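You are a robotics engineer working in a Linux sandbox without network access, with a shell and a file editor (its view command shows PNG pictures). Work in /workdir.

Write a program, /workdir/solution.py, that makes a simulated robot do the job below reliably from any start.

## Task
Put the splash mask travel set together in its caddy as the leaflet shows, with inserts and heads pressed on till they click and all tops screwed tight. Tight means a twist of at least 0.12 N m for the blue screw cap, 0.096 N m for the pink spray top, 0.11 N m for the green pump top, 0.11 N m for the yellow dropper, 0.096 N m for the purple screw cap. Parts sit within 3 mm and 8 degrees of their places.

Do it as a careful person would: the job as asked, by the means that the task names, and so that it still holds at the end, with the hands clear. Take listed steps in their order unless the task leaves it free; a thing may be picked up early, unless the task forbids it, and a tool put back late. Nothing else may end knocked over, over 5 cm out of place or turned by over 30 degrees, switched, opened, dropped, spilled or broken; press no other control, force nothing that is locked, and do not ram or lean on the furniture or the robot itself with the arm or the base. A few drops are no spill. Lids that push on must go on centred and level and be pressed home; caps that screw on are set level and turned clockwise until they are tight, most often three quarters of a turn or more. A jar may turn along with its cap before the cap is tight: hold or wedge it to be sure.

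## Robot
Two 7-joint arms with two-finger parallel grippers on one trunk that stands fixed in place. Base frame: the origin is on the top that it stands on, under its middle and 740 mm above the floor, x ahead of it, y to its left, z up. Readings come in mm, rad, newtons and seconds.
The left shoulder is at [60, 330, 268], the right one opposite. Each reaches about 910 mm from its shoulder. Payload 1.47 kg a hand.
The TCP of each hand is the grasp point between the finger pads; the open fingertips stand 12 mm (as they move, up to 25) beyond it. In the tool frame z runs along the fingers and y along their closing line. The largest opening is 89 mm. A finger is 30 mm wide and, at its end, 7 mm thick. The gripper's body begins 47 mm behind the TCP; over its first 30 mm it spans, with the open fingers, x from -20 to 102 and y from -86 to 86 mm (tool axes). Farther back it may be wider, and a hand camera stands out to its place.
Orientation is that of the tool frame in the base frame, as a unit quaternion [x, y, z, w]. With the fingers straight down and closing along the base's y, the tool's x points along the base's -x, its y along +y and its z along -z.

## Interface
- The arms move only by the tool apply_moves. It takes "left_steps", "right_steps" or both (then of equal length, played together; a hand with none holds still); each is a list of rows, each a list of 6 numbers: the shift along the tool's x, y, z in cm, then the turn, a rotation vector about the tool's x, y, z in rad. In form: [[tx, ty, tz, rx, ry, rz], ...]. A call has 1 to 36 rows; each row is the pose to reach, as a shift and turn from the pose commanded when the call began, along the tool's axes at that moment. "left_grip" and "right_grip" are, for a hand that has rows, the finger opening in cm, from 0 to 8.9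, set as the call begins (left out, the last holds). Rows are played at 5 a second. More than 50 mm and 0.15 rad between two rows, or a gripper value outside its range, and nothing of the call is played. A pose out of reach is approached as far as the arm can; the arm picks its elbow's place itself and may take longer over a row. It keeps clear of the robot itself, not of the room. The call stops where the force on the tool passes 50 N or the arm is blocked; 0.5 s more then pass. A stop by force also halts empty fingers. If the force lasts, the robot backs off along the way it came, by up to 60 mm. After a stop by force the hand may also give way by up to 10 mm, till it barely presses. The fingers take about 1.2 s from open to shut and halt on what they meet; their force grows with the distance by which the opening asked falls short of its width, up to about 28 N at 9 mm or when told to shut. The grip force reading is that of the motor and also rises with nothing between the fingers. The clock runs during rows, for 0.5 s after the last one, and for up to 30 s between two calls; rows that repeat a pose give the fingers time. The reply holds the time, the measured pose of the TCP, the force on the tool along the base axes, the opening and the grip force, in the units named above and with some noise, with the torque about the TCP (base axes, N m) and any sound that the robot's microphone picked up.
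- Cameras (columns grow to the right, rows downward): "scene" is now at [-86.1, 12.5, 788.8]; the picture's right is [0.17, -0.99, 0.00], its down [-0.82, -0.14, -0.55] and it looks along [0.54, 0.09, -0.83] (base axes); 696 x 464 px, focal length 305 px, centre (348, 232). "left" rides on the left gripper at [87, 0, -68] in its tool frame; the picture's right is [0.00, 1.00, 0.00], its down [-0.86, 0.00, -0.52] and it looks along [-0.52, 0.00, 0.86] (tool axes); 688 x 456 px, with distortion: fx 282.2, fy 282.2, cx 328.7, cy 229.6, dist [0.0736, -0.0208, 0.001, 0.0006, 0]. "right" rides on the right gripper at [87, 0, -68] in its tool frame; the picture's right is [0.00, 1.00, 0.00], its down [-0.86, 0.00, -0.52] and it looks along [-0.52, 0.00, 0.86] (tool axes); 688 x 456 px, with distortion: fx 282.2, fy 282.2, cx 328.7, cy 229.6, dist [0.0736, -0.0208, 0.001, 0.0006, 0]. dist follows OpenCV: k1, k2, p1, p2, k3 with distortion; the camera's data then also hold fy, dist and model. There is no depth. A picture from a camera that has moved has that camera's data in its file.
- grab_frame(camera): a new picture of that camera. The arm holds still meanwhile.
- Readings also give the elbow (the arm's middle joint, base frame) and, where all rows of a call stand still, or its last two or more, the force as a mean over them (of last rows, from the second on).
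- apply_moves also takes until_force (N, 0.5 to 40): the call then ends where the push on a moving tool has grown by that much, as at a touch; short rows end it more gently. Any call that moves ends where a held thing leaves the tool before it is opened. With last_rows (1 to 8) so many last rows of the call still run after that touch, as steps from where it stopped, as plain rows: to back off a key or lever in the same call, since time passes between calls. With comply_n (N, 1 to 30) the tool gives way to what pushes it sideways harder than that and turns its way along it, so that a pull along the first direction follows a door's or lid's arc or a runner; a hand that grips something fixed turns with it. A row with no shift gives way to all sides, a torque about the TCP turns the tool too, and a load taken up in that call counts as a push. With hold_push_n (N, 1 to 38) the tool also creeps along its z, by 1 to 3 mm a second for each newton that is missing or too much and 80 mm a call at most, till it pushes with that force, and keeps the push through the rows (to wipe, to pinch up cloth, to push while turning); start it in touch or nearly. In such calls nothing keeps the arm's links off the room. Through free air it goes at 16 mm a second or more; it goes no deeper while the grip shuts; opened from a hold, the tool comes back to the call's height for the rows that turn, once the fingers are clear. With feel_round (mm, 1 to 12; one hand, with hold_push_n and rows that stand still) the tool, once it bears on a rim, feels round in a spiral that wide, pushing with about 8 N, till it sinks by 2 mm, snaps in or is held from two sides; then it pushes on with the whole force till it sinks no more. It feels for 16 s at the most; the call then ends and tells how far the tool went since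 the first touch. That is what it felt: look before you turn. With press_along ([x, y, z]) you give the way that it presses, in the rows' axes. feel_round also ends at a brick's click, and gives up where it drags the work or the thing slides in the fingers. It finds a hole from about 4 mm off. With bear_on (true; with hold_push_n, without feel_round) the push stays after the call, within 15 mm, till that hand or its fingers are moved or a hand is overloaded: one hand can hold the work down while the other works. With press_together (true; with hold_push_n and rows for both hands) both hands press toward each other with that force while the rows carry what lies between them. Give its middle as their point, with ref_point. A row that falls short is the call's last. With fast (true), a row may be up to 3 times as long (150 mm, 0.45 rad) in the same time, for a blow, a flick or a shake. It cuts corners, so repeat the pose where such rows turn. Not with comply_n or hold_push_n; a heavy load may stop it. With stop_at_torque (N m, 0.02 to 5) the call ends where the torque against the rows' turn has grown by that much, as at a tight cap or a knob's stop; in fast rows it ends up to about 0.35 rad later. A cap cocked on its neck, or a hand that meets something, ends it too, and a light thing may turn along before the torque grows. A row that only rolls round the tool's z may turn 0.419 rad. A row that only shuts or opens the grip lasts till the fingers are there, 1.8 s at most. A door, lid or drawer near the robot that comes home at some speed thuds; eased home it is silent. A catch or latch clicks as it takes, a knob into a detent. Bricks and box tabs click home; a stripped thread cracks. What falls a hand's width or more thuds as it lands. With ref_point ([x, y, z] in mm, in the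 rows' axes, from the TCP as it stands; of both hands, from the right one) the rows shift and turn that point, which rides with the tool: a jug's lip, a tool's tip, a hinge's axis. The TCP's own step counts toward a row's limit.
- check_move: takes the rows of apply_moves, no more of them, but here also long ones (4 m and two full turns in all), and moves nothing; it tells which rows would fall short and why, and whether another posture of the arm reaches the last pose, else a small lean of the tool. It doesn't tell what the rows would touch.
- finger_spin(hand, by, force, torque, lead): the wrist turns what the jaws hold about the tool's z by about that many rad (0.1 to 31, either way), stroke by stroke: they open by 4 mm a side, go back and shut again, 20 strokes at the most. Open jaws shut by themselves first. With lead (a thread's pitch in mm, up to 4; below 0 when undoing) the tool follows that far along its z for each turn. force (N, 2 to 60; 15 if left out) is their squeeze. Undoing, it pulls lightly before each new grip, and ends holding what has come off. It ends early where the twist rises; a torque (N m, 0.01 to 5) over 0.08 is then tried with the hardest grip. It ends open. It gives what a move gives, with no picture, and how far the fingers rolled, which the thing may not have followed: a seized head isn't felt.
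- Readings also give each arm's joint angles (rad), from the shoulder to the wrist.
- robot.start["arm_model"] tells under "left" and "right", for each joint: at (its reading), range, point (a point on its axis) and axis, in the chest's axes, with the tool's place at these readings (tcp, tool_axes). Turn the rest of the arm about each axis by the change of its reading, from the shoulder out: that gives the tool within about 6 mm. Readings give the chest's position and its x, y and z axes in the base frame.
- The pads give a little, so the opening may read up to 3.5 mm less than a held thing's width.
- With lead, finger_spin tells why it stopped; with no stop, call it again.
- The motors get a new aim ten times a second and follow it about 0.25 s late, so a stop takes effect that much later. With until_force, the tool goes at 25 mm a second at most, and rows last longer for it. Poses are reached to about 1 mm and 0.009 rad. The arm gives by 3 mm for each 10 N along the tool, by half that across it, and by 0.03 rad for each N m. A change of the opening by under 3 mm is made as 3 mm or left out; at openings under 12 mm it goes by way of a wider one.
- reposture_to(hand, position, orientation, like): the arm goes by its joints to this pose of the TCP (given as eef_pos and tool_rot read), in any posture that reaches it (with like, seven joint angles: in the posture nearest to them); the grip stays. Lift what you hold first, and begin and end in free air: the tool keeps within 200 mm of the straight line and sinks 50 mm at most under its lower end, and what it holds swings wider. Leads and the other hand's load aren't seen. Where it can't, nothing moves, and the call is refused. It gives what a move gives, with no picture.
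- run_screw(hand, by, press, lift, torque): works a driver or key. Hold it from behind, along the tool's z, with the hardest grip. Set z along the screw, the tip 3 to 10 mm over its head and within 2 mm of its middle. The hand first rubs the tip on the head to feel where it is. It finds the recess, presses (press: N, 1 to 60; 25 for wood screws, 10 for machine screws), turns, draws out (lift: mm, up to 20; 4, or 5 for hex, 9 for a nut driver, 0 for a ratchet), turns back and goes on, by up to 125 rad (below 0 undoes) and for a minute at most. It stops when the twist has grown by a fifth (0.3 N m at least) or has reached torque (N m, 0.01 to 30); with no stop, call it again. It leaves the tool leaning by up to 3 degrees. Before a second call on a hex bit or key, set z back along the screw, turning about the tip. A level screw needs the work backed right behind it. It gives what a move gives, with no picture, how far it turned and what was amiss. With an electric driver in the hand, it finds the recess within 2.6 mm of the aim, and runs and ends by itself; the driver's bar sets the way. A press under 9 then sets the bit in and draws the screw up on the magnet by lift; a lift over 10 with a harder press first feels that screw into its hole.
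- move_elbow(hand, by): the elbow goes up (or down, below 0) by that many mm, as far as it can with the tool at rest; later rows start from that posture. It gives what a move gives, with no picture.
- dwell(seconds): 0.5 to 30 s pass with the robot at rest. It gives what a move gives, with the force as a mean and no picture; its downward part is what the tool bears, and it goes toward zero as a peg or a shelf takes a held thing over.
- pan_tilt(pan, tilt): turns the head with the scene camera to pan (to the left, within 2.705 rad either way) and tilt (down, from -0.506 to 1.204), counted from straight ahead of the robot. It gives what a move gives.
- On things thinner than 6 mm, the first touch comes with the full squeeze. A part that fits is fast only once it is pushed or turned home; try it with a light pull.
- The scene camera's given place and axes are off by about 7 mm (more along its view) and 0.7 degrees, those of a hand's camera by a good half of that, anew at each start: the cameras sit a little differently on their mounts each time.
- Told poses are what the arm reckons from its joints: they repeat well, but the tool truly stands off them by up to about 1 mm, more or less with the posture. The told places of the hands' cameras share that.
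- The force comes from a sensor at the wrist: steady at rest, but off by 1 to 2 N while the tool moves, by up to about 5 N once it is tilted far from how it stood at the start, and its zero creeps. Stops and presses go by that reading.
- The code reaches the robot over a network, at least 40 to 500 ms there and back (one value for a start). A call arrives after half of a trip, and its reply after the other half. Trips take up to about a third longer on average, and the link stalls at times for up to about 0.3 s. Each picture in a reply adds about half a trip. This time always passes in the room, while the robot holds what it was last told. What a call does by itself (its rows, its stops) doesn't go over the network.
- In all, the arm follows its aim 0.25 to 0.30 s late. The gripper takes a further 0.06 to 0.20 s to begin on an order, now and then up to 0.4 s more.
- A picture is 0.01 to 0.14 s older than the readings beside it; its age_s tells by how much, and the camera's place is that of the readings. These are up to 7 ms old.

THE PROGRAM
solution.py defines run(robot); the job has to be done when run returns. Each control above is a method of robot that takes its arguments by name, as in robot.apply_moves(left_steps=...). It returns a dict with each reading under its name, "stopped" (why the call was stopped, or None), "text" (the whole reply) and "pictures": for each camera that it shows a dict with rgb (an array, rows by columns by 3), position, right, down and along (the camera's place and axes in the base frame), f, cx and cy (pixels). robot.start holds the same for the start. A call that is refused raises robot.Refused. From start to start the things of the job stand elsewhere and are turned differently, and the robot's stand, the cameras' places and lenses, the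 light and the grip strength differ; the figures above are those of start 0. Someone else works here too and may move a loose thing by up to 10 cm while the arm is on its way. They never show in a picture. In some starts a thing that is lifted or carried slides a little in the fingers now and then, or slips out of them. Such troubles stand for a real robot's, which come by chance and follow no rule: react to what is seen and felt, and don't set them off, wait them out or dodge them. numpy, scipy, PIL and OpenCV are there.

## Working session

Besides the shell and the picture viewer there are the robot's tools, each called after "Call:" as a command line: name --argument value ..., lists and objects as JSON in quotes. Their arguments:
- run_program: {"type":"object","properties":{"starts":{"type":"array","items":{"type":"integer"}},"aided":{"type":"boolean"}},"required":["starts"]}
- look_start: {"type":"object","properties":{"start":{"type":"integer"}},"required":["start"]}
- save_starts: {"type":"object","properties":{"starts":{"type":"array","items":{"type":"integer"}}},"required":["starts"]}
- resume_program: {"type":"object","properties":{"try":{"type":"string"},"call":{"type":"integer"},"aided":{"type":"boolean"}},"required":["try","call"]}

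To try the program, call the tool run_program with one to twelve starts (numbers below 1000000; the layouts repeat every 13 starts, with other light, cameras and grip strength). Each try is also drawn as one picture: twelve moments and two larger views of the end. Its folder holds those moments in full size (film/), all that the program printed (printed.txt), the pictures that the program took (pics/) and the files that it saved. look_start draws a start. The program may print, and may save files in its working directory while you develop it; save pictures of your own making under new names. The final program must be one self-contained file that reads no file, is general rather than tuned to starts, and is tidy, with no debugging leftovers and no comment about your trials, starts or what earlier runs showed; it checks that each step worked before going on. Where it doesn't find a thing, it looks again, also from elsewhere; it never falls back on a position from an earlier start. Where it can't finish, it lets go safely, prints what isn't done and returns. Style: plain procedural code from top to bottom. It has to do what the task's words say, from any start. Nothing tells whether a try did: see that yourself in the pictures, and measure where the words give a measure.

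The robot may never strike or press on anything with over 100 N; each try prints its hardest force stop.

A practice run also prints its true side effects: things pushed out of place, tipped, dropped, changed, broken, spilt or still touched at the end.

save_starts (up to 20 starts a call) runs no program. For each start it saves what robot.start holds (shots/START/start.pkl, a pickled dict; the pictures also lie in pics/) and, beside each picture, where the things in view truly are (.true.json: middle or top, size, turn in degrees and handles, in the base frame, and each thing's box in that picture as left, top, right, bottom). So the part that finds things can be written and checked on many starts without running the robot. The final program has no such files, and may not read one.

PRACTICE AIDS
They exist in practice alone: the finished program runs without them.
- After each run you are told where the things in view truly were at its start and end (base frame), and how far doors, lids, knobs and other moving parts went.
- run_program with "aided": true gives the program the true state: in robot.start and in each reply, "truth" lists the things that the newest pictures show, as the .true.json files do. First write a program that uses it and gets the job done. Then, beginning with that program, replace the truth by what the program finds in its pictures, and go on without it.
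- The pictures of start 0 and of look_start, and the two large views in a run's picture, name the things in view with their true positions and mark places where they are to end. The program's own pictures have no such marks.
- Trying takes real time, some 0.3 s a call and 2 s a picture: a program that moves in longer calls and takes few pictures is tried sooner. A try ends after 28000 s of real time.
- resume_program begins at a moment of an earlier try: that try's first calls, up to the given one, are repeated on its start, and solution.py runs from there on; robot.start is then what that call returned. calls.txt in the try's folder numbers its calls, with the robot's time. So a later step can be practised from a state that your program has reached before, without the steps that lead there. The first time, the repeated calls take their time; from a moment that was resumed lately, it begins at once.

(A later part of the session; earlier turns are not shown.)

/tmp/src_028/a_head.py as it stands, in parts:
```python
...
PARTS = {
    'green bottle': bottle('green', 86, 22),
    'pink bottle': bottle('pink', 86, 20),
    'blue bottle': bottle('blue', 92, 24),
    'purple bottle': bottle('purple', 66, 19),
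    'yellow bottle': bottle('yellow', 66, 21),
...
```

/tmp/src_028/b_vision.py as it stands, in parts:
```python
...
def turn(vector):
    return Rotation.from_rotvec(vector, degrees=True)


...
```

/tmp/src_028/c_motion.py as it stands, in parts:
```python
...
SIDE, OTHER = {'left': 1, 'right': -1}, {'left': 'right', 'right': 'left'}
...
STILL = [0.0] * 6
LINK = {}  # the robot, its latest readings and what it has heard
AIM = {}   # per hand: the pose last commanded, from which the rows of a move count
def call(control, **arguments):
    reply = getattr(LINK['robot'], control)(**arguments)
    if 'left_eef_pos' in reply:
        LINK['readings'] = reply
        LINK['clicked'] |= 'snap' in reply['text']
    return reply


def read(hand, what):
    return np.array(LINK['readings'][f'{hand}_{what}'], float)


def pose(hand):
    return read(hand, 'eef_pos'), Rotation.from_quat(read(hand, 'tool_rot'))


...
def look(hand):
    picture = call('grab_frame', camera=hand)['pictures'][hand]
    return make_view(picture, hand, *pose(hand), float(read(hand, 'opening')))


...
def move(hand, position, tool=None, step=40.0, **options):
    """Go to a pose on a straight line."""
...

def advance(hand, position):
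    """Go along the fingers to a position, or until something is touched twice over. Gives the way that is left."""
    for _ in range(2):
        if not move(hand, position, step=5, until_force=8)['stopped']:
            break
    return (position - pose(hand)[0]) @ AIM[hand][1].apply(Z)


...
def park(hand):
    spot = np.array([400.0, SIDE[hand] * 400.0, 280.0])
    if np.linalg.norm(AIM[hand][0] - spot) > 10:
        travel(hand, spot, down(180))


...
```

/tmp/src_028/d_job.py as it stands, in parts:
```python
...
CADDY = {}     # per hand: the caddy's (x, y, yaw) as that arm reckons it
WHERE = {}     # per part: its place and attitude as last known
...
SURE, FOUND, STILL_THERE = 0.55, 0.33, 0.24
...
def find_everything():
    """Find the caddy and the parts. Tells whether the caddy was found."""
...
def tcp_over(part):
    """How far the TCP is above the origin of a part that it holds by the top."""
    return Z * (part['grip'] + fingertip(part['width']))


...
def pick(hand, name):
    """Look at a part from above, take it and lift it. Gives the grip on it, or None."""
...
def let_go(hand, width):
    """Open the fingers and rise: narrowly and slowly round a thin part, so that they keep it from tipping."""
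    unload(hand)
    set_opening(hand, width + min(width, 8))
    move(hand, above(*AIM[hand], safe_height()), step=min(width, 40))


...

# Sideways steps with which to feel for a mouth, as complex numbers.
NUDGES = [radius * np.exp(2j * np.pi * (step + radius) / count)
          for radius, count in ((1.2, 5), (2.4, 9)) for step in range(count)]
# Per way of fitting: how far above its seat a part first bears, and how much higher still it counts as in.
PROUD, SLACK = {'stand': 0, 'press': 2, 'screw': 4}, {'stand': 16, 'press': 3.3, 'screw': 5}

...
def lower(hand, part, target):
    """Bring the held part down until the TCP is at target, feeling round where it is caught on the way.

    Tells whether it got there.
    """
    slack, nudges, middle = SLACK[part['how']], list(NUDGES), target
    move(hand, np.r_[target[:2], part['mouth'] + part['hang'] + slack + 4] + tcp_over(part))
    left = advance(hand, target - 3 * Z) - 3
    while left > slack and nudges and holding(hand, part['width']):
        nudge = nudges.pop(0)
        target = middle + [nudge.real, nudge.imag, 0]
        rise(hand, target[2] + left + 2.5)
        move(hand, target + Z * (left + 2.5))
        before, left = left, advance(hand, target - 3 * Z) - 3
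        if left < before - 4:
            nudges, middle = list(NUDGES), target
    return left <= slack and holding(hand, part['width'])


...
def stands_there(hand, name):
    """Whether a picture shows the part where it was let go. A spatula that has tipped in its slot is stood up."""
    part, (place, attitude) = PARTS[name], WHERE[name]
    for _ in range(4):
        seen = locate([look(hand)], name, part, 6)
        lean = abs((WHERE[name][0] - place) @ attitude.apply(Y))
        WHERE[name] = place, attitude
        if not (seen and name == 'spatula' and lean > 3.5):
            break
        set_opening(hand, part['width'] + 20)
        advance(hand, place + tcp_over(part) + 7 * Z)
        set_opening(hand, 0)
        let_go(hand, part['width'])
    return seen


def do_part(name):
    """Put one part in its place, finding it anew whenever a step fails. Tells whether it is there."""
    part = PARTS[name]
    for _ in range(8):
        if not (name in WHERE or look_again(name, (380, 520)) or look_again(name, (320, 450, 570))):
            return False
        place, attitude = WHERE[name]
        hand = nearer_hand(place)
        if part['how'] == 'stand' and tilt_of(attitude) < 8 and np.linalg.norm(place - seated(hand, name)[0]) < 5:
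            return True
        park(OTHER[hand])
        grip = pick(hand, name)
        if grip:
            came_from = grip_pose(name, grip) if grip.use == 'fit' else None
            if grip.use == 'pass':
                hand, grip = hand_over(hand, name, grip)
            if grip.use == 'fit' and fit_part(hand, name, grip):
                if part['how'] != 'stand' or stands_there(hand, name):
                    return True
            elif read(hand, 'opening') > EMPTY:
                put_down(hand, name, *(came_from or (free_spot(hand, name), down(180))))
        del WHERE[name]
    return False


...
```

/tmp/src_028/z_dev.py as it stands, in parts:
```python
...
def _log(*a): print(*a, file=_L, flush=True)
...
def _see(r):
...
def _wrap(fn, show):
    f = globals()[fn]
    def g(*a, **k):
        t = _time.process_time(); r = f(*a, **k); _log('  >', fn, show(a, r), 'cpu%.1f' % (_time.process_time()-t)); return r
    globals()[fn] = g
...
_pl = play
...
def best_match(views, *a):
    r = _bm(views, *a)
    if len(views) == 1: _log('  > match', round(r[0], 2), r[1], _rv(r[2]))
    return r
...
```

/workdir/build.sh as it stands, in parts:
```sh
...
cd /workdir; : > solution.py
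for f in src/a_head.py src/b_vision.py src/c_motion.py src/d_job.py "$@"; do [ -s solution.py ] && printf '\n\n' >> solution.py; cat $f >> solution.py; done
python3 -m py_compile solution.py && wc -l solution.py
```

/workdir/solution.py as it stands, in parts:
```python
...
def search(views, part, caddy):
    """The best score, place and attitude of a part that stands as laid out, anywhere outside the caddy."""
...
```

```bash
cd /workdir; cp /tmp/solution_028.py solution.py
python3 - <<'E'
import glob,re,numpy as np
for f in sorted(glob.glob('runs/01[3489]*/log.txt')+glob.glob('runs/021*/log.txt')):
    for l in open(f):
        if l.startswith('EV SLID'):
            v=re.findall(r'\[([^\]]*)\]',l)
            a,b,c=[np.array(x.replace(',',' ').split(),float) for x in v[:3]]
            if b[2]-a[2]>2.4 and np.linalg.norm(b-a)<25: print(f[5:16], l.split('(')[0][8:], (b-a).round(1), re.search(r'\), (\d+)\)',l).group(1), re.search(r'tilt (\d+)',l).group(1), c, l.split('op')[-1].strip())
E
echo; python3 - <<'E'
import glob,re,collections,numpy as np
N=collections.defaultdict(list)
for f in sorted(glob.glob('/workdir/runs/018*/log.txt')+glob.glob('/workdir/runs/020*/log.txt')+glob.glob('/workdir/runs/022*/log.txt')):
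    cur=None;last=None
    for l in open(f):
        if l.startswith('====='): cur=l[6:].strip()
        if '> advance' in l: last=float(l.split()[2])-3
        if '> lower' in l: N[cur].append(last)
for n,v in N.items(): print(f'{n:20s}',np.sort(v)[[0,len(v)//2,-5,-4,-3,-2,-1]].round(1))
E
```

```text
013_start13 47 82.9 green travel bottle  [ 0.3 -0.7  3.5] 1 0 [ 503. -219.  181.] 34.0
013_start13 68 111.7 pink travel bottle  [0.3 0.1 4.3] 1 0 [413.  27.  85.] 34.0
013_start14 86 150.3 blue travel bottle  [-0.3  0.4  4.2] 0 0 [ 411. -135.  184.] 34.0
013_start16 85 127.7 blue travel bottle  [-0.3  0.2  4.2] 0 0 [412. -36. 184.] 33.8
013_start19 95 160.2 blue travel bottle  [ 0.1 -0.9  7.4] 0 1 [ 503. -150.  180.] 34.0
013_start20 66 121.9 pink travel bottle  [-0.4  0.4  4.4] 0 2 [ 382. -380.  180.] 34.0
013_start20 67 123.8 pink travel bottle  [ 0.4 -0.8  4.2] 2 1 [412. -72. 176.] 34.0
013_start20 70 127.6 pink travel bottle  [0.1 0.7 4.7] 1 1 [413. -74.  59.] 34.0
014_start24 103 180.3 purple travel bottle  [-0.3 -0.7  3.4] 0 0 [ 383. -210.  172.] 34.0
014_start25 48 87.0 green travel bottle  [-1.1 -0.  10.9] 0 3 [ 502. -220.  175.] 33.9
014_start25 192 243.3 green travel bottle  [-0.4 -0.2  3.2] 0 0 [412.  89.  82.] 33.9
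018_start32 53 93.7 green travel bottle  [0.  0.6 4.3] 0 0 [412.  89.  59.] 34.0
018_start34 69 116.1 pink travel bottle  [ 0.  -0.2  3.5] 1 0 [ 383. -280.  182.] 34.0
018_start34 127 199.7 yellow travel bottle  [ 0.1 -0.2  4.1] 0 0 [ 383. -139.  171.] 34.0
018_start34 181 276.8 yellow dropper wiper  [ 0.7 -1.2  5.3] 1 0 [405. 274.  64.] 28.1
019_start36 106 167.9 purple travel bottle  [ 0.  -0.7  5.2] 0 0 [ 383. -210.  169.] 34.0
019_start37 158 305.2 blue travel bottle  [-2.2 -0.1  3.3] 90 91 [436. -57. 195.] 34.0
019_start38 495 967.3 yellow dropper  [0.7 0.9 2.4] 50 43 [396.  14. 272.] 28.5
021_start53 1031 2386.1 green pump top  [-3.4  1.4  2.4] 136 133 [459. 199.  38.] 37.7
021_start54 1620 3159.7 cream spatula  [10.3  0.6 15.5] 34 67 [549. 319.  26.] 20.0
021_start57 71 139.0 pink travel bottle  [-0.2 -0.2  5.2] 1 0 [412.  26.  98.] 33.9

green bottle         [-0.6  0.   3.1  3.2  3.6  4.   5.2]
pink bottle          [-1.4  0.   0.3  0.6  0.6  3.   4.4]
blue bottle          [-0.7 -0.1  0.3  0.6  2.3  2.6  5.3]
purple bottle        [-0.6  0.   0.3  2.3  2.9  4.2  5. ]
yellow bottle        [-0.6  0.   0.4  0.6  1.7  2.5  4.5]
purple ball insert   [-1.6 -1.1 -0.7 -0.5 -0.3 -0.1 -0.1]
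yellow wiper         [-1.6 -0.9 -0.4 -0.4 -0.4  0.   0.3]
blue reducer         [-1.7 -1.  -0.6 -0.4 -0.2 -0.1  0.1]
green pump top       [-0.9 -0.3  0.2  0.3  0.4  0.7  4.1]
pink spray top       [-1.2 -0.2  0.2  0.3  0.3  0.3  0.3]
purple screw cap     [-2.  -0.4  0.   0.1  0.2  0.3  0.4]
yellow dropper       [-1.7 -0.1  0.6  0.8  1.3  1.6  2.1]
blue screw cap       [-1.6 -0.4  0.   0.   0.1  0.4 16. ]
white pump head      [-1.9 -0.6  0.   0.1  0.1  0.3  0.5]
pink hood            [-4.2 -3.3 -2.7 -2.5 -2.4 -1.6 -1.2]
spatula              [-0.7 -0.1  0.3  0.6  0.9  0.9  1.5]
funnel               [-0.6  0.1  0.6  0.6  0.9  1.1  1.7]
```

```bash
cd /workdir; awk '/===== blue screw cap/{f=1} f' runs/018_start32/log.txt | grep -v "off aim\|J left" | cut -c1-175 | sed -n '8,34p'; echo; awk '/===== blue screw cap/{f=1} /===== white/{f=0} f' runs/018_start32/log.txt | grep "EV\|lower\|fit_part\|look_again" | cut -c1-200; echo; for f in runs/018*/log.txt runs/020*/log.txt runs/022*/log.txt; do awk -v F=$f '/=====/{c=$0} /> advance/{a=$3} /> lower/{if (c ~ /green pump/ && a>6) print F, c, a}' $f; done; grep -c "left the tool" runs/018*/log.txt runs/020*/log.txt runs/022*/log.txt | grep -v ":0"
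```

```text
  > choose_grip ((array([ 0.,  0., 11.]), array([180., 180.,   0.]), 32), 'lean 0', 'room 29.0') cpu0.0
316 510.2 repo l [507.9, 209.8, 170.9] yaw-180.1 F [-0.7, -0.9, -0.2] Tz 0.0 op 68.0 j1 0.74 ex 122  
317 511.7 appl l [507.6, 209.7, 170.9] yaw-180.1 F [-0.4, -0.8, -0.5] Tz 0.0 op 46.0 j1 0.74 ex 122 {'left_grip': 4.6} 
318 516.6 appl l [506.7, 209.6, 67.6] yaw-180.1 F [-0.5, -0.5, -0.6] Tz 0.0 op 46.0 j1 0.69 ex 167 {'until_force': 8} 
EV MOVED 318 516.6 blue screw cap [508.0, 210.0, 22.0] -> [541. 176.  22.] yaw 93.0 tilt 0 L [506.7, 209.6, 67.6] R [400.7, -399.1, 280.3]
  > advance -0.1 cpu0.0
319 PIC {'camera': 'left'}
EV MOVED 319 516.6 blue screw cap [541.0, 176.0, 22.0] -> [551. 167.  22.] yaw 93.0 tilt 1 L [506.7, 209.6, 67.6] R [400.7, -399.1, 280.3]
  > match 0.0 [505.81 207.95   8.  ] [0. 0. 0.]
  > locate (np.False_, array([507.31, 209.45,  21.5 ]), array([0., 0., 0.]), 'true', ([551.0, 167.0, 22.0], 93.0, 1)) cpu0.0
  > close_on None cpu0.0
320 518.1 appl l [506.5, 210.1, 170.8] yaw-180.1 F [-0.7, -0.8, -0.5] Tz -0.01 op 46.0 j1 0.71 ex 121  
EV MOVED 320 518.1 blue screw cap [551.0, 167.0, 22.0] -> [562. 155.  22.] yaw 93.0 tilt 0 L [506.5, 210.1, 170.8] R [400.7, -399.0, 280.3]
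  > pick ('blue screw cap', False) cpu0.1
321 519.4 appl l [507.2, 209.3, 240.9] yaw-180.1 F [-0.7, -0.8, -0.4] Tz -0.01 op 46.0 j1 0.70 ex 103  
322 521.1 repo l [400.0, 400.8, 279.8] yaw-179.8 F [-0.8, -0.7, -0.4] Tz 0.0 op 46.0 j1 0.74 ex -24  
323 522.5 appl l [399.8, 400.0, 279.9] yaw-179.8 F [-0.7, -0.8, -0.5] Tz 0.0 op 88.8 j1 0.74 ex -23 {'left_grip': 8.9} 
324 524.8 appl r [400.0, -400.1, 280.3] yaw-180.1 F [0.0, -0.3, 0.3] Tz 0.01 op 88.4 j1 0.73 ex -24 {'right_grip': 8.9} 
325 526.2 repo l [378.8, 108.7, 279.9] yaw-180.2 F [-0.7, -1.0, -0.1] Tz -0.01 op 88.8 j1 0.96 ex 48  
326 PIC {'camera': 'left'}
327 527.6 repo l [379.9, 270.2, 279.7] yaw-179.8 F [-0.6, -0.7, -0.4] Tz 0.0 op 88.8 j1 0.75 ex -16  
328 PIC {'camera': 'left'}
329 529.2 repo l [380.0, 400.4, 280.6] yaw-179.9 F [-0.6, -0.8, -0.5] Tz 0.0 op 88.8 j1 0.74 ex -41  
330 PIC {'camera': 'left'}
331 530.5 repo l [400.5, 399.7, 280.0] yaw-180.0 F [-0.4, -0.6, -0.6] Tz 0.0 op 88.8 j1 0.75 ex -22  
332 532.7 repo r [380.5, -111.2, 279.7] yaw-180.2 F [0.2, -0.3, -0.1] Tz 0.01 op 88.4 j1 0.94 ex 47  
      J right [0.941, -0.318, -0.3, 2.199, -0.096, 1.248, 0.688]

EV MOVED 318 516.6 blue screw cap [508.0, 210.0, 22.0] -> [541. 176.  22.] yaw 93.0 tilt 0 L [506.7, 209.6, 67.6] R [400.7, -399.1, 280.3]
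EV MOVED 319 516.6 blue screw cap [541.0, 176.0, 22.0] -> [551. 167.  22.] yaw 93.0 tilt 1 L [506.7, 209.6, 67.6] R [400.7, -399.1, 280.3]
EV MOVED 320 518.1 blue screw cap [551.0, 167.0, 22.0] -> [562. 155.  22.] yaw 93.0 tilt 0 L [506.5, 210.1, 170.8] R [400.7, -399.0, 280.3]
  > look_again (True, (array([560.33, 156.66,  36.96]), 164)) cpu10.1
EV SLID 373 599.9 blue screw cap (array([ 2.21, -0.75, 28.45]), 0) -> [ 1.79 -0.72 28.79] tilt 88 at [430.  -9. 268.] op 32.0
EV MOVED 386 623.2 blue screw cap [430.0, -9.0, 268.0] -> [430.   0. 249.] yaw -176.0 tilt 177 L [400.2, 399.9, 279.6] R [430.3, 0.1, 269.7]
EV MOVED 387 624.5 blue screw cap [430.0, 0.0, 249.0] -> [412. -35. 161.] yaw -176.0 tilt 177 L [400.2, 399.7, 279.6] R [412.6, -34.6, 181.8]
EV MOVED 389 629.9 blue screw cap [413.0, -34.0, 160.0] -> [413. -35. 140.] yaw 13.0 tilt 177 L [400.2, 399.7, 279.6] R [412.7, -34.8, 160.4]
EV MOVED 390 631.5 blue screw cap [413.0, -35.0, 140.0] -> [414. -35. 130.] yaw 13.0 tilt 177 L [400.2, 399.8, 279.6] R [414.2, -34.6, 151.0]
  > lower False cpu0.2
EV MOVED 448 694.9 blue screw cap [415.0, -32.0, 130.0] -> [414. -33. 161.] yaw 13.0 tilt 178 L [400.2, 399.7, 279.6] R [414.0, -32.5, 181.9]
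  > fit_part ('blue screw cap', False) cpu0.2
EV MOVED 449 697.3 blue screw cap [414.0, -33.0, 161.0] -> [564. 162. 158.] yaw 13.0 tilt 177 L [400.2, 399.8, 279.5] R [564.1, 162.1, 178.7]
EV REFUSED reposture_to {'hand': 'right', 'position': [565.4277245108171, 163.905956682432, 181.65272678794344], 'orientation': [0.9974639365965972, 0.06210916520954396, -0.017002865689329235, 0.03031
EV MOVED 451 705.1 blue screw cap [564.0, 162.0, 160.0] -> [564. 163.  22.] yaw 17.0 tilt 178 L [400.2, 399.8, 279.6] R [563.9, 163.0, 43.1]
  > look_again (True, (array([562.21, 161.5 ,  35.25]), 179)) cpu8.4
EV SLID 506 791.2 blue screw cap (array([ 0.61, -0.44, 29.71]), 180) -> [ 0.95  0.13 29.7 ] tilt 91 at [430. -10. 269.] op 30.8
EV MOVED 519 814.8 blue screw cap [431.0, -10.0, 269.0] -> [430.   0. 249.] yaw -104.0 tilt 2 L [399.9, 400.1, 279.7] R [429.7, -0.3, 270.2]
EV MOVED 520 816.1 blue screw cap [430.0, 0.0, 249.0] -> [413. -35. 162.] yaw -104.0 tilt 3 L [399.8, 399.9, 279.7] R [412.8, -35.2, 182.6]
EV MOVED 522 821.5 blue screw cap [412.0, -35.0, 161.0] -> [413. -35. 140.] yaw 84.0 tilt 2 L [399.9, 400.0, 279.7] R [412.7, -34.9, 160.4]
EV MOVED 523 823.4 blue screw cap [413.0, -35.0, 140.0] -> [413. -34. 112.] yaw 84.0 tilt 1 L [399.8, 400.0, 279.7] R [412.8, -34.4, 133.3]
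  > lower True cpu0.0
  > fit_part ('blue screw cap', True) cpu0.1

runs/018_start28/log.txt ===== green pump top 7.1
```

```bash
cd /workdir; python3 - <<'E'
import re
def sub(f,a,b):
    s=open(f).read(); assert s.count(a)==1,(f,a,s.count(a)); open(f,'w').write(s.replace(a,b))
sub('src/c_motion.py','''def advance(hand, position):
    """Go along the fingers to a position, or until something is touched twice over. Gives the way that is left."""
    for _ in range(2):
        if not move(hand, position, step=5, until_force=8)['stopped']:
''','''def advance(hand, position, gently=False):
    """Go along the fingers to a position, or until something is touched twice over. Gives the way that is left."""
    step, touch = (1.5, 6) if gently else (5, 8)
    for _ in range(2):
        if not move(hand, position, step=step, until_force=touch)['stopped']:
''')
sub('src/d_job.py','''# Sideways steps with which to feel for a mouth, as complex numbers.
NUDGES = [radius * np.exp(2j * np.pi * (step + radius) / count)
          for radius, count in ((1.2, 5), (2.4, 9)) for step in range(count)]
''','''# Sideways steps with which to feel for a mouth, as complex numbers in the tool's x and y.
# The fingers centre a part along y only, so the steps go farther along x.
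NUDGES = [radius * np.exp(2j * np.pi * (step + radius) / count)
          for radius, count in ((1.2, 5), (2.4, 9)) for step in range(count)] + [4, -4, 6, -6]
''')
sub('src/d_job.py',"{'stand': 16, 'press': 3.3, 'screw': 5}","{'stand': 16, 'press': 3.3, 'screw': 6}")
sub('src/d_job.py','''    slack, nudges, middle = SLACK[part['how']], list(NUDGES), target
    move(hand, np.r_[target[:2], part['mouth'] + part['hang'] + slack + 4] + tcp_over(part))
    left = advance(hand, target - 3 * Z) - 3
''','''    slack, nudges, middle = SLACK[part['how']], list(NUDGES), target
    gently = part['how'] == 'screw' or part is PARTS['spatula']  # a hard touch would tilt these in the fingers
    move(hand, np.r_[target[:2], part['mouth'] + part['hang'] + slack + 4] + tcp_over(part))
    left = advance(hand, target - 3 * Z, gently) - 3
''')
sub('src/d_job.py',"target = middle + [nudge.real, nudge.imag, 0]","target = middle + AIM[hand][1].apply([nudge.real, nudge.imag, 0])")
sub('src/d_job.py',"before, left = left, advance(hand, target - 3 * Z) - 3","before, left = left, advance(hand, target - 3 * Z, gently) - 3")
sub('src/d_job.py','''        let_go(hand, part['width'])
    return seen
''','''        let_go(hand, part['width'])
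    if seen and name == 'spatula':  # from the end of its slot, it looks much the same lying as standing
        move(hand, AIM[hand][0] + attitude.apply(70 * Y))
        seen = best_match([look(hand)], part, place, [attitude], 4.5)[0] > STILL_THERE
    return seen
''')
sub('src/d_job.py','"""Whether a picture shows the part where','"""Whether pictures show the part where')
sub('src/d_job.py','''    for _ in range(8):
        if not (name in WHERE''','''    for _ in range(12):
        if not (name in WHERE''')
E
cat > dev/x_spat4.py <<'E'
# development only: fits two parts as neighbours, then drops the spatula on its way several times
_carry = carry; _D = dict(drop=False)
def carry(hand, position, tool):
    if not _D['drop']: return _carry(hand, position, tool)
    _D['drop'] = False; rng = _D['rng']
    a = np.r_[np.array(CADDY['left'][:2]) + [rng.uniform(10, 70), rng.uniform(130, 330)], 200.]
    move(hand, a, turn(Z*rng.uniform(-20, 20))*AIM[hand][1]); move(hand, a+rng.uniform(-30, 30, 3)*[1, 1, 0], opening=16)
    call('dwell', seconds=1.5); _pl(hand, [STILL], 0); _S.update(held=None, off=None)
    _log('EV DROP', 'at', a.round()); return True
def _true(hand):
    t = {t['name']: t for t in LINK['robot'].grab_frame(camera=hand)['truth']}.get('cream spatula')
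    return t and (np.array(t['centre']), t['yaw'], t['tilt'])
_lw = lower
def lower(hand, part, target):
    if part is PARTS['spatula']:
        t = _true(hand); _log('EV INHAND', hand, t and (pose(hand)[1].inv().apply(t[0]-pose(hand)[0]), t[1:]))
    n = _S['n']; r = _lw(hand, part, target)
    if part is PARTS['spatula']: _log('EV LOWERED', r, 'calls', _S['n']-n, _true(hand))
    return r
_wrap('stands_there', lambda a, r: r)
def run(robot):
    LINK.update(robot=robot, readings=robot.start, clicked=False); _see(robot.start)
    AIM.update({hand: pose(hand) for hand in SIDE})
    try:
        find_everything(); _D['rng'] = np.random.default_rng(int(abs(CADDY['left'][0])*1e5) % 100000)
        for n in ('green bottle', 'green pump top'): do_part(n)
        for n in ('blue screw cap', 'purple screw cap', 'pink hood', 'white pump head'): pass
        out = []
        for k in range(3):
            _D['drop'] = True
            if k:
                _S['cur'] = 'spatula'; park('right'); pick('left', 'spatula'); carry('left', None, None); del WHERE['spatula']
            t0 = LINK['readings']['time']; ok = do_part('spatula'); t = _S['T'].get('cream spatula')
            out.append((ok, t['centre'], t['tilt'], round(LINK['readings']['time']-t0))); _log('EV RESULT', out[-1])
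            if not ok: break
        print(out)
    except Exception: _log(_tb.format_exc()); print(_tb.format_exc()[-600:])
E
./build.sh src/z_dev.py dev/x_spat4.py
```

```text
1380 solution.py
```

```bash
cd /workdir; cat > dev/x_spat4.py <<'E'
# development only: the whole job, but the spatula is dropped on its way, twice
_carry = carry; _D = dict(drop=False)
def carry(hand, position, tool):
    if not _D['drop']: return _carry(hand, position, tool)
    _D['drop'] = False; rng = _D['rng']; s = rng.uniform(0.1, 0.8)
    a = np.r_[np.array(CADDY['left'][:2]) + [-36*(1-s) + rng.uniform(0, 50), 342 - 251*s], AIM[hand][0][2]]
    move(hand, a); move(hand, a+[3, -20, 0], opening=16)
    call('dwell', seconds=1.5); _pl(hand, [STILL], 0); _S.update(held=None, off=None)
    _log('EV DROP', 'at', a.round()); return True
def _true(hand):
    t = {t['name']: t for t in LINK['robot'].grab_frame(camera=hand)['truth']}.get('cream spatula')
    return t and (np.array(t['centre']), t['yaw'], t['tilt'])
_lw = lower
def lower(hand, part, target):
    if part is PARTS['spatula']:
        t = _true(hand); _log('EV INHAND', hand, t and (pose(hand)[1].inv().apply(t[0]-pose(hand)[0]), t[1:]))
    n = _S['n']; r = _lw(hand, part, target)
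    if part is PARTS['spatula']: _log('EV LOWERED', r, 'calls', _S['n']-n, _true(hand))
    return r
_wrap('stands_there', lambda a, r: r)
_dp4 = do_part
def do_part(name):
    if name != 'spatula': return _dp4(name)
    _D['rng'] = np.random.default_rng(int(abs(CADDY['left'][0])*1e5) % 100000); out = []
    for k in range(2):
        _D['drop'] = True
        if k:
            park('right')
            if not pick('left', 'spatula'): break
            carry('left', None, None); del WHERE['spatula']
        t0 = LINK['readings']['time']; ok = _dp4('spatula'); t = _S['T'].get('cream spatula')
        out.append((bool(ok), t['centre'], t['tilt'], round(LINK['readings']['time']-t0))); _log('EV RESULT', out[-1])
        if not ok: break
    print(out); return True
E
./build.sh src/z_dev.py dev/x_spat4.py
```

```text
1377 solution.py
```

Call:
run_program --starts '[201,207,28,29,109,107,202,43]' --aided true

```text
start 201: the program ran to its end; ended at 2077 s after 1130 calls; force stops 0; side effects: none; picture: runs/035_start201/film.png
truly, at the start (base frame, mm): blue travel bottle middle [503.0, -150.0, 54.0], turned 90.0 degrees; pink travel bottle middle [383.0, -280.0, 51.0], turned 90.0 degrees; green travel bottle middle [503.0, -220.0, 51.0], turned 90.0 degrees; yellow travel bottle middle [383.0, -140.0, 41.0], turned 90.0 degrees; purple travel bottle middle [383.0, -210.0, 41.0], turned 90.0 degrees; small funnel middle [341.0, 382.0, 69.0], turned 90.0 degrees; cream spatula middle [407.0, 382.0, 84.0], turned 90.0 degrees; blue flow reducer middle [405.0, 222.0, 64.0], turned 90.0 degrees; yellow dropper wiper middle [405.0, 274.0, 64.0], turned 90.0 degrees; purple ball insert middle [405.0, 326.0, 67.0], turned 90.0 degrees;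 blue screw cap middle [508.0, 210.0, 22.0], turned 90.0 degrees; pink spray top middle [341.0, 222.0, 60.0], turned 90.0 degrees; green pump top middle [341.0, 274.0, 58.0], turned 90.0 degrees; yellow dropper middle [341.0, 326.0, 73.0], turned 90.0 degrees; purple screw cap middle [508.0, 270.0, 25.0], turned 90.0 degrees; pink spray hood middle [508.0, 330.0, 21.0], turned 90.0 degrees
truly, at the end (base frame, mm): blue travel bottle middle [412.0, -35.0, 62.0], turned 88.0 degrees; pink travel bottle middle [412.0, 27.0, 59.0], turned 88.0 degrees; green travel bottle middle [412.0, 89.0, 59.0], turned 88.0 degrees; yellow travel bottle middle [474.0, -35.0, 49.0], turned 88.0 degrees; purple travel bottle middle [474.0, 27.0, 49.0], turned 88.0 degrees; small funnel middle [473.0, 89.0, 45.0], turned 90.0 degrees; cream spatula middle [401.0, 180.0, 10.0], turned 84.0 degrees; blue screw cap middle [412.0, -35.0, 108.0], turned 19.0 degrees; pink spray top middle [412.0, 27.0, 84.0], turned 25.0 degrees; green pump top middle [412.0, 89.0, 82.0], turned 82.0 degrees; yellow dropper middle [474.0, -35.0, 78.0], turned 79.0 degrees; purple screw cap middle [474.0, 27.0, 85.0], turned 28.0 degrees; pink spray hood middle [412.0, 27.0, 120.0], turned 90.0 degrees; white pump head middle [418.0, 89.0, 123.0], turned 90.0 degrees; travel set board middle [433.0, 40.0, 32.0], turned 90.0 degrees; travel caddy middle [443.0, 40.0, 24.0], turned 90.0 degrees
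[(False, [401.0, 180.0, 10.0], 90, 1350)]
The travel set is put together.

start 207: the program ran to its end; ended at 2644 s after 1201 calls; force stops 0; side effects: none; picture: runs/035_start207/film.png
truly, at the start (base frame, mm): blue travel bottle middle [503.0, -150.0, 54.0], turned 90.0 degrees; pink travel bottle middle [383.0, -280.0, 51.0], turned 90.0 degrees; green travel bottle middle [503.0, -220.0, 51.0], turned 90.0 degrees; yellow travel bottle middle [383.0, -140.0, 41.0], turned 90.0 degrees; purple travel bottle middle [383.0, -210.0, 41.0], turned 90.0 degrees; small funnel middle [341.0, 382.0, 69.0], turned 90.0 degrees; cream spatula middle [407.0, 382.0, 84.0], turned 90.0 degrees; blue flow reducer middle [405.0, 222.0, 64.0], turned 90.0 degrees; yellow dropper wiper middle [405.0, 274.0, 64.0], turned 90.0 degrees; purple ball insert middle [405.0, 326.0, 67.0], turned 90.0 degrees; blue screw cap middle [508.0, 210.0, 22.0], turned 90.0 degrees; pink spray top middle [341.0, 222.0, 60.0], turned 90.0 degrees; green pump top middle [341.0, 274.0, 58.0], turned 90.0 degrees; yellow dropper middle [341.0, 326.0, 73.0], turned 90.0 degrees; purple screw cap middle [508.0, 270.0, 25.0], turned 90.0 degrees; pink spray hood middle [508.0, 330.0, 21.0], turned 90.0 degrees
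truly, at the end (base frame, mm): blue travel bottle middle [412.0, -35.0, 62.0], turned 88.0 degrees; pink travel bottle middle [412.0, 26.0, 59.0], turned 89.0 degrees; green travel bottle middle [412.0, 89.0, 59.0], turned 88.0 degrees; yellow travel bottle middle [474.0, -36.0, 49.0], turned 90.0 degrees; purple travel bottle middle [474.0, 27.0, 49.0], turned 88.0 degrees; small funnel middle [474.0, 89.0, 45.0], turned 90.0 degrees; cream spatula middle [459.0, 300.0, 10.0], turned 179.0 degrees; blue screw cap middle [412.0, -35.0, 108.0], turned 18.0 degrees; pink spray top middle [412.0, 26.0, 84.0], turned 23.0 degrees; green pump top middle [412.0, 89.0, 82.0], turned 92.0 degrees; yellow dropper middle [474.0, -36.0, 78.0], turned 86.0 degrees; purple screw cap middle [474.0, 27.0, 85.0], turned 30.0 degrees; pink spray hood middle [412.0, 26.0, 120.0], turned 90.0 degrees; white pump head middle [419.0, 89.0, 123.0], turned 90.0 degrees; travel set board middle [433.0, 40.0, 32.0], turned 90.0 degrees; travel caddy middle [443.0, 40.0, 24.0], turned 90.0 degrees
[(True, [444.0, 131.0, 60.0], 180, 216), (False, [459.0, 300.0, 10.0], 90, 1509)]
The travel set is put together.

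start 28: the program ran to its end; ended at 2436 s after 1318 calls; force stops 0; side effects: none; picture: runs/035_start28/film.png
truly, at the start (base frame, mm): blue travel bottle middle [503.0, -150.0, 54.0], turned 90.0 degrees; pink travel bottle middle [383.0, -280.0, 51.0], turned 90.0 degrees; green travel bottle middle [503.0, -220.0, 51.0], turned 90.0 degrees; yellow travel bottle middle [383.0, -140.0, 41.0], turned 90.0 degrees; purple travel bottle middle [383.0, -210.0, 41.0], turned 90.0 degrees; small funnel middle [341.0, 382.0, 69.0], turned 90.0 degrees; cream spatula middle [407.0, 382.0, 84.0], turned 90.0 degrees; blue flow reducer middle [405.0, 222.0, 64.0], turned 90.0 degrees; yellow dropper wiper middle [405.0, 274.0, 64.0], turned 90.0 degrees; purple ball insert middle [405.0, 326.0, 67.0], turned 90.0 degrees; blue screw cap middle [508.0, 210.0, 22.0], turned 90.0 degrees; pink spray top middle [341.0, 222.0, 60.0], turned 90.0 degrees; green pump top middle [341.0, 274.0, 58.0], turned 90.0 degrees; yellow dropper middle [341.0, 326.0, 73.0], turned 90.0 degrees; purple screw cap middle [508.0, 270.0, 25.0], turned 90.0 degrees; pink spray hood middle [508.0, 330.0, 21.0], turned 90.0 degrees
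truly, at the end (base frame, mm): blue travel bottle middle [412.0, -35.0, 62.0], turned 90.0 degrees; pink travel bottle middle [412.0, 26.0, 59.0], turned 90.0 degrees; green travel bottle middle [412.0, 89.0, 59.0], turned 89.0 degrees; yellow travel bottle middle [474.0, -35.0, 49.0], turned 89.0 degrees; purple travel bottle middle [474.0, 27.0, 49.0], turned 88.0 degrees; small funnel middle [475.0, 89.0, 45.0], turned 104.0 degrees; cream spatula middle [443.0, 130.0, 60.0], turned -180.0 degrees; blue screw cap middle [412.0, -35.0, 108.0], turned 18.0 degrees; pink spray top middle [412.0, 26.0, 84.0], turned 14.0 degrees; green pump top middle [412.0, 89.0, 82.0], turned -27.0 degrees; yellow dropper middle [474.0, -35.0, 78.0], turned 85.0 degrees; purple screw cap middle [474.0, 27.0, 85.0], turned 30.0 degrees; pink spray hood middle [412.0, 26.0, 120.0], turned 108.0 degrees; white pump head middle [419.0, 89.0, 123.0], turned 91.0 degrees; travel set board middle [433.0, 40.0, 32.0], turned 90.0 degrees; travel caddy middle [443.0, 40.0, 24.0], turned 90.0 degrees
[(True, [443.0, 130.0, 60.0], 0, 450), (True, [443.0, 130.0, 60.0], 180, 1293)]
The travel set is put together.

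start 29: the program ran to its end; ended at 4630 s after 1862 calls; force stops 0; side effects: none; picture: runs/035_start29/film.png
truly, at the start (base frame, mm): blue travel bottle middle [503.0, -150.0, 54.0], turned 90.0 degrees; pink travel bottle middle [383.0, -280.0, 51.0], turned 90.0 degrees; green travel bottle middle [503.0, -220.0, 51.0], turned 90.0 degrees; yellow travel bottle middle [383.0, -140.0, 41.0], turned 90.0 degrees; purple travel bottle middle [383.0, -210.0, 41.0], turned 90.0 degrees; small funnel middle [341.0, 382.0, 69.0], turned 90.0 degrees; cream spatula middle [407.0, 382.0, 84.0], turned 90.0 degrees; blue flow reducer middle [405.0, 222.0, 64.0], turned 90.0 degrees; yellow dropper wiper middle [405.0, 274.0, 64.0], turned 90.0 degrees; purple ball insert middle [405.0, 326.0, 67.0], turned 90.0 degrees; blue screw cap middle [508.0, 210.0, 22.0], turned 90.0 degrees; pink spray top middle [341.0, 222.0, 60.0], turned 90.0 degrees; green pump top middle [341.0, 274.0, 58.0], turned 90.0 degrees; yellow dropper middle [341.0, 326.0, 73.0], turned 90.0 degrees; purple screw cap middle [508.0, 270.0, 25.0], turned 90.0 degrees; pink spray hood middle [508.0, 330.0, 21.0], turned 90.0 degrees
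truly, at the end (base frame, mm): blue travel bottle middle [412.0, -35.0, 62.0], turned 88.0 degrees; pink travel bottle middle [412.0, 26.0, 59.0], turned 89.0 degrees; green travel bottle middle [412.0, 89.0, 59.0], turned 90.0 degrees; yellow travel bottle middle [474.0, -35.0, 49.0], turned 88.0 degrees; purple travel bottle middle [474.0, 27.0, 49.0], turned 88.0 degrees; small funnel middle [474.0, 89.0, 45.0], turned 90.0 degrees; cream spatula middle [437.0, 272.0, 10.0], turned 1.0 degrees; blue screw cap middle [412.0, -35.0, 108.0], turned 20.0 degrees; pink spray top middle [412.0, 26.0, 84.0], turned 26.0 degrees; green pump top middle [412.0, 89.0, 82.0], turned 92.0 degrees; yellow dropper middle [474.0, -35.0, 78.0], turned 84.0 degrees; purple screw cap middle [474.0, 27.0, 85.0], turned 28.0 degrees; pink spray hood middle [412.0, 26.0, 120.0], turned 90.0 degrees; white pump head middle [419.0, 89.0, 123.0], turned 91.0 degrees; travel set board middle [433.0, 40.0, 32.0], turned 90.0 degrees; travel caddy middle [443.0, 40.0, 24.0], turned 90.0 degrees
[(True, [443.0, 132.0, 60.0], 1, 1135), (False, [437.0, 272.0, 10.0], 90, 2593)]
The travel set is put together.

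start 109: the program ran to its end; ended at 1256 s after 714 calls; force stops 0; side effects: none; picture: runs/035_start109/film.png
truly, at the start (base frame, mm): blue travel bottle middle [503.0, -150.0, 54.0], turned 90.0 degrees; pink travel bottle middle [383.0, -280.0, 51.0], turned 90.0 degrees; green travel bottle middle [503.0, -220.0, 51.0], turned 90.0 degrees; yellow travel bottle middle [383.0, -140.0, 41.0], turned 90.0 degrees; purple travel bottle middle [383.0, -210.0, 41.0], turned 90.0 degrees; small funnel middle [341.0, 382.0, 69.0], turned 90.0 degrees; cream spatula middle [407.0, 382.0, 84.0], turned 90.0 degrees; blue flow reducer middle [405.0, 222.0, 64.0], turned 90.0 degrees; yellow dropper wiper middle [405.0, 274.0, 64.0], turned 90.0 degrees; purple ball insert middle [405.0, 326.0, 67.0], turned 90.0 degrees; blue screw cap middle [508.0, 210.0, 22.0], turned 90.0 degrees; pink spray top middle [341.0, 222.0, 60.0], turned 90.0 degrees; green pump top middle [341.0, 274.0, 58.0], turned 90.0 degrees; yellow dropper middle [341.0, 326.0, 73.0], turned 90.0 degrees; purple screw cap middle [508.0, 270.0, 25.0], turned 90.0 degrees; pink spray hood middle [508.0, 330.0, 21.0], turned 90.0 degrees
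truly, at the end (base frame, mm): blue travel bottle middle [412.0, -35.0, 62.0], turned 88.0 degrees; pink travel bottle middle [412.0, 27.0, 59.0], turned 89.0 degrees; green travel bottle middle [412.0, 89.0, 59.0], turned 89.0 degrees; yellow travel bottle middle [474.0, -35.0, 49.0], turned 88.0 degrees; purple travel bottle middle [474.0, 27.0, 49.0], turned 88.0 degrees; small funnel middle [474.0, 89.0, 45.0], turned 89.0 degrees; cream spatula middle [444.0, 131.0, 60.0], turned 0.0 degrees; blue screw cap middle [412.0, -35.0, 108.0], turned 16.0 degrees; pink spray top middle [412.0, 27.0, 84.0], turned 28.0 degrees; green pump top middle [412.0, 89.0, 82.0], turned 91.0 degrees; yellow dropper middle [474.0, -35.0, 78.0], turned 81.0 degrees; purple screw cap middle [474.0, 27.0, 85.0], turned 26.0 degrees; pink spray hood middle [412.0, 27.0, 120.0], turned 90.0 degrees; white pump head middle [418.0, 89.0, 123.0], turned 90.0 degrees; travel set board middle [433.0, 40.0, 32.0], turned 90.0 degrees; travel caddy middle [443.0, 40.0, 24.0], turned 90.0 degrees
[(True, [444.0, 131.0, 60.0], 1, 198), (True, [444.0, 132.0, 60.0], 0, 299)]
The travel set is put together.

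start 107: the program ran to its end; ended at 1408 s after 810 calls; force stops 0; side effects: none; picture: runs/035_start107/film.png
truly, at the start (base frame, mm): blue travel bottle middle [503.0, -150.0, 54.0], turned 90.0 degrees; pink travel bottle middle [383.0, -280.0, 51.0], turned 90.0 degrees; green travel bottle middle [503.0, -220.0, 51.0], turned 90.0 degrees; yellow travel bottle middle [383.0, -140.0, 41.0], turned 90.0 degrees; purple travel bottle middle [383.0, -210.0, 41.0], turned 90.0 degrees; small funnel middle [341.0, 382.0, 69.0], turned 90.0 degrees; cream spatula middle [407.0, 382.0, 84.0], turned 90.0 degrees; blue flow reducer middle [405.0, 222.0, 64.0], turned 90.0 degrees; yellow dropper wiper middle [405.0, 274.0, 64.0], turned 90.0 degrees; purple ball insert middle [405.0, 326.0, 67.0], turned 90.0 degrees; blue screw cap middle [508.0, 210.0, 22.0], turned 90.0 degrees; pink spray top middle [341.0, 222.0, 60.0], turned 90.0 degrees; green pump top middle [341.0, 274.0, 58.0], turned 90.0 degrees; yellow dropper middle [341.0, 326.0, 73.0], turned 90.0 degrees; purple screw cap middle [508.0, 270.0, 25.0], turned 90.0 degrees; pink spray hood middle [508.0, 330.0, 21.0], turned 90.0 degrees
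truly, at the end (base frame, mm): blue travel bottle middle [412.0, -35.0, 62.0], turned 88.0 degrees; pink travel bottle middle [412.0, 27.0, 59.0], turned 88.0 degrees; green travel bottle middle [413.0, 89.0, 59.0], turned 89.0 degrees; yellow travel bottle middle [474.0, -35.0, 49.0], turned 88.0 degrees; purple travel bottle middle [474.0, 27.0, 49.0], turned 88.0 degrees; small funnel middle [474.0, 89.0, 45.0], turned 90.0 degrees; cream spatula middle [444.0, 131.0, 60.0], turned -180.0 degrees; blue screw cap middle [412.0, -35.0, 108.0], turned 19.0 degrees; pink spray top middle [412.0, 27.0, 84.0], turned 24.0 degrees; green pump top middle [413.0, 89.0, 82.0], turned 90.0 degrees; yellow dropper middle [474.0, -35.0, 78.0], turned 85.0 degrees; purple screw cap middle [474.0, 27.0, 85.0], turned 25.0 degrees; pink spray hood middle [412.0, 27.0, 120.0], turned 90.0 degrees; white pump head middle [419.0, 89.0, 123.0], turned 90.0 degrees; travel set board middle [433.0, 40.0, 32.0], turned 90.0 degrees; travel caddy middle [443.0, 40.0, 24.0], turned 90.0 degrees
[(True, [444.0, 131.0, 60.0], 0, 203), (True, [444.0, 131.0, 60.0], 180, 431)]
The travel set is put together.

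start 202: the program ran to its end; ended at 2270 s after 1288 calls; force stops 0; side effects: none; picture: runs/035_start202/film.png
truly, at the start (base frame, mm): blue travel bottle middle [503.0, -250.0, 54.0], turned 90.0 degrees; pink travel bottle middle [383.0, -380.0, 51.0], turned 90.0 degrees; green travel bottle middle [503.0, -320.0, 51.0], turned 90.0 degrees; yellow travel bottle middle [383.0, -240.0, 41.0], turned 90.0 degrees; purple travel bottle middle [383.0, -310.0, 41.0], turned 90.0 degrees; small funnel middle [341.0, 282.0, 69.0], turned 90.0 degrees; cream spatula middle [407.0, 282.0, 84.0], turned 90.0 degrees; blue flow reducer middle [405.0, 122.0, 64.0], turned 90.0 degrees; yellow dropper wiper middle [405.0, 174.0, 64.0], turned 90.0 degrees; purple ball insert middle [405.0, 226.0, 67.0], turned 90.0 degrees; blue screw cap middle [508.0, 110.0, 22.0], turned 90.0 degrees; pink spray top middle [341.0, 122.0, 60.0], turned 90.0 degrees; green pump top middle [341.0, 174.0, 58.0], turned 90.0 degrees; yellow dropper middle [341.0, 226.0, 73.0], turned 90.0 degrees; purple screw cap middle [508.0, 170.0, 25.0], turned 90.0 degrees; pink spray hood middle [508.0, 230.0, 21.0], turned 90.0 degrees
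truly, at the end (base frame, mm): blue travel bottle middle [412.0, -135.0, 62.0], turned 88.0 degrees; pink travel bottle middle [412.0, -73.0, 59.0], turned 89.0 degrees; green travel bottle middle [412.0, -11.0, 59.0], turned 88.0 degrees; yellow travel bottle middle [474.0, -135.0, 49.0], turned 88.0 degrees; purple travel bottle middle [474.0, -73.0, 49.0], turned 88.0 degrees; small funnel middle [474.0, -11.0, 45.0], turned 90.0 degrees; cream spatula middle [444.0, 30.0, 60.0], turned -180.0 degrees; blue screw cap middle [412.0, -135.0, 108.0], turned 10.0 degrees; pink spray top middle [412.0, -73.0, 84.0], turned 20.0 degrees; green pump top middle [412.0, -11.0, 82.0], turned 80.0 degrees; yellow dropper middle [474.0, -135.0, 78.0], turned 75.0 degrees; purple screw cap middle [474.0, -73.0, 85.0], turned 23.0 degrees; pink spray hood middle [412.0, -73.0, 120.0], turned 90.0 degrees; white pump head middle [419.0, -11.0, 123.0], turned 91.0 degrees; travel caddy middle [443.0, -60.0, 24.0], turned 90.0 degrees; travel set board middle [433.0, -60.0, 32.0], turned 90.0 degrees
[(True, [442.0, 30.0, 60.0], 0, 203), (True, [444.0, 30.0, 60.0], 0, 1324)]
The travel set is put together.

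start 43: the program ran to its end; ended at 2083 s after 1061 calls; force stops 0; side effects: none; picture: runs/035_start43/film.png
truly, at the start (base frame, mm): blue travel bottle middle [503.0, -150.0, 54.0], turned 90.0 degrees; pink travel bottle middle [383.0, -280.0, 51.0], turned 90.0 degrees; green travel bottle middle [503.0, -220.0, 51.0], turned 90.0 degrees; yellow travel bottle middle [383.0, -140.0, 41.0], turned 90.0 degrees; purple travel bottle middle [383.0, -210.0, 41.0], turned 90.0 degrees; small funnel middle [341.0, 382.0, 69.0], turned 90.0 degrees; cream spatula middle [407.0, 382.0, 84.0], turned 90.0 degrees; blue flow reducer middle [405.0, 222.0, 64.0], turned 90.0 degrees; yellow dropper wiper middle [405.0, 274.0, 64.0], turned 90.0 degrees; purple ball insert middle [405.0, 326.0, 67.0], turned 90.0 degrees; blue screw cap middle [508.0, 210.0, 22.0], turned 90.0 degrees; pink spray top middle [341.0, 222.0, 60.0], turned 90.0 degrees; green pump top middle [341.0, 274.0, 58.0], turned 90.0 degrees; yellow dropper middle [341.0, 326.0, 73.0], turned 90.0 degrees; purple screw cap middle [508.0, 270.0, 25.0], turned 90.0 degrees; pink spray hood middle [508.0, 330.0, 21.0], turned 90.0 degrees
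truly, at the end (base frame, mm): blue travel bottle middle [411.0, -35.0, 62.0], turned 87.0 degrees; pink travel bottle middle [412.0, 26.0, 59.0], turned 89.0 degrees; green travel bottle middle [412.0, 89.0, 59.0], turned 88.0 degrees; yellow travel bottle middle [473.0, -35.0, 49.0], turned 87.0 degrees; purple travel bottle middle [474.0, 27.0, 49.0], turned 88.0 degrees; small funnel middle [474.0, 89.0, 45.0], turned 89.0 degrees; cream spatula middle [450.0, 207.0, 40.0], turned 90.0 degrees; blue screw cap middle [411.0, -35.0, 108.0], turned 17.0 degrees; pink spray top middle [412.0, 26.0, 84.0], turned 26.0 degrees; green pump top middle [412.0, 89.0, 82.0], turned 120.0 degrees; yellow dropper middle [473.0, -35.0, 78.0], turned 81.0 degrees; purple screw cap middle [474.0, 27.0, 85.0], turned 29.0 degrees; pink spray hood middle [412.0, 26.0, 120.0], turned 90.0 degrees; white pump head middle [418.0, 89.0, 123.0], turned 91.0 degrees; travel set board middle [433.0, 40.0, 32.0], turned 90.0 degrees; travel caddy middle [443.0, 40.0, 24.0], turned 90.0 degrees
[(False, [450.0, 207.0, 40.0], 39, 1317)]
The travel set is put together.
```

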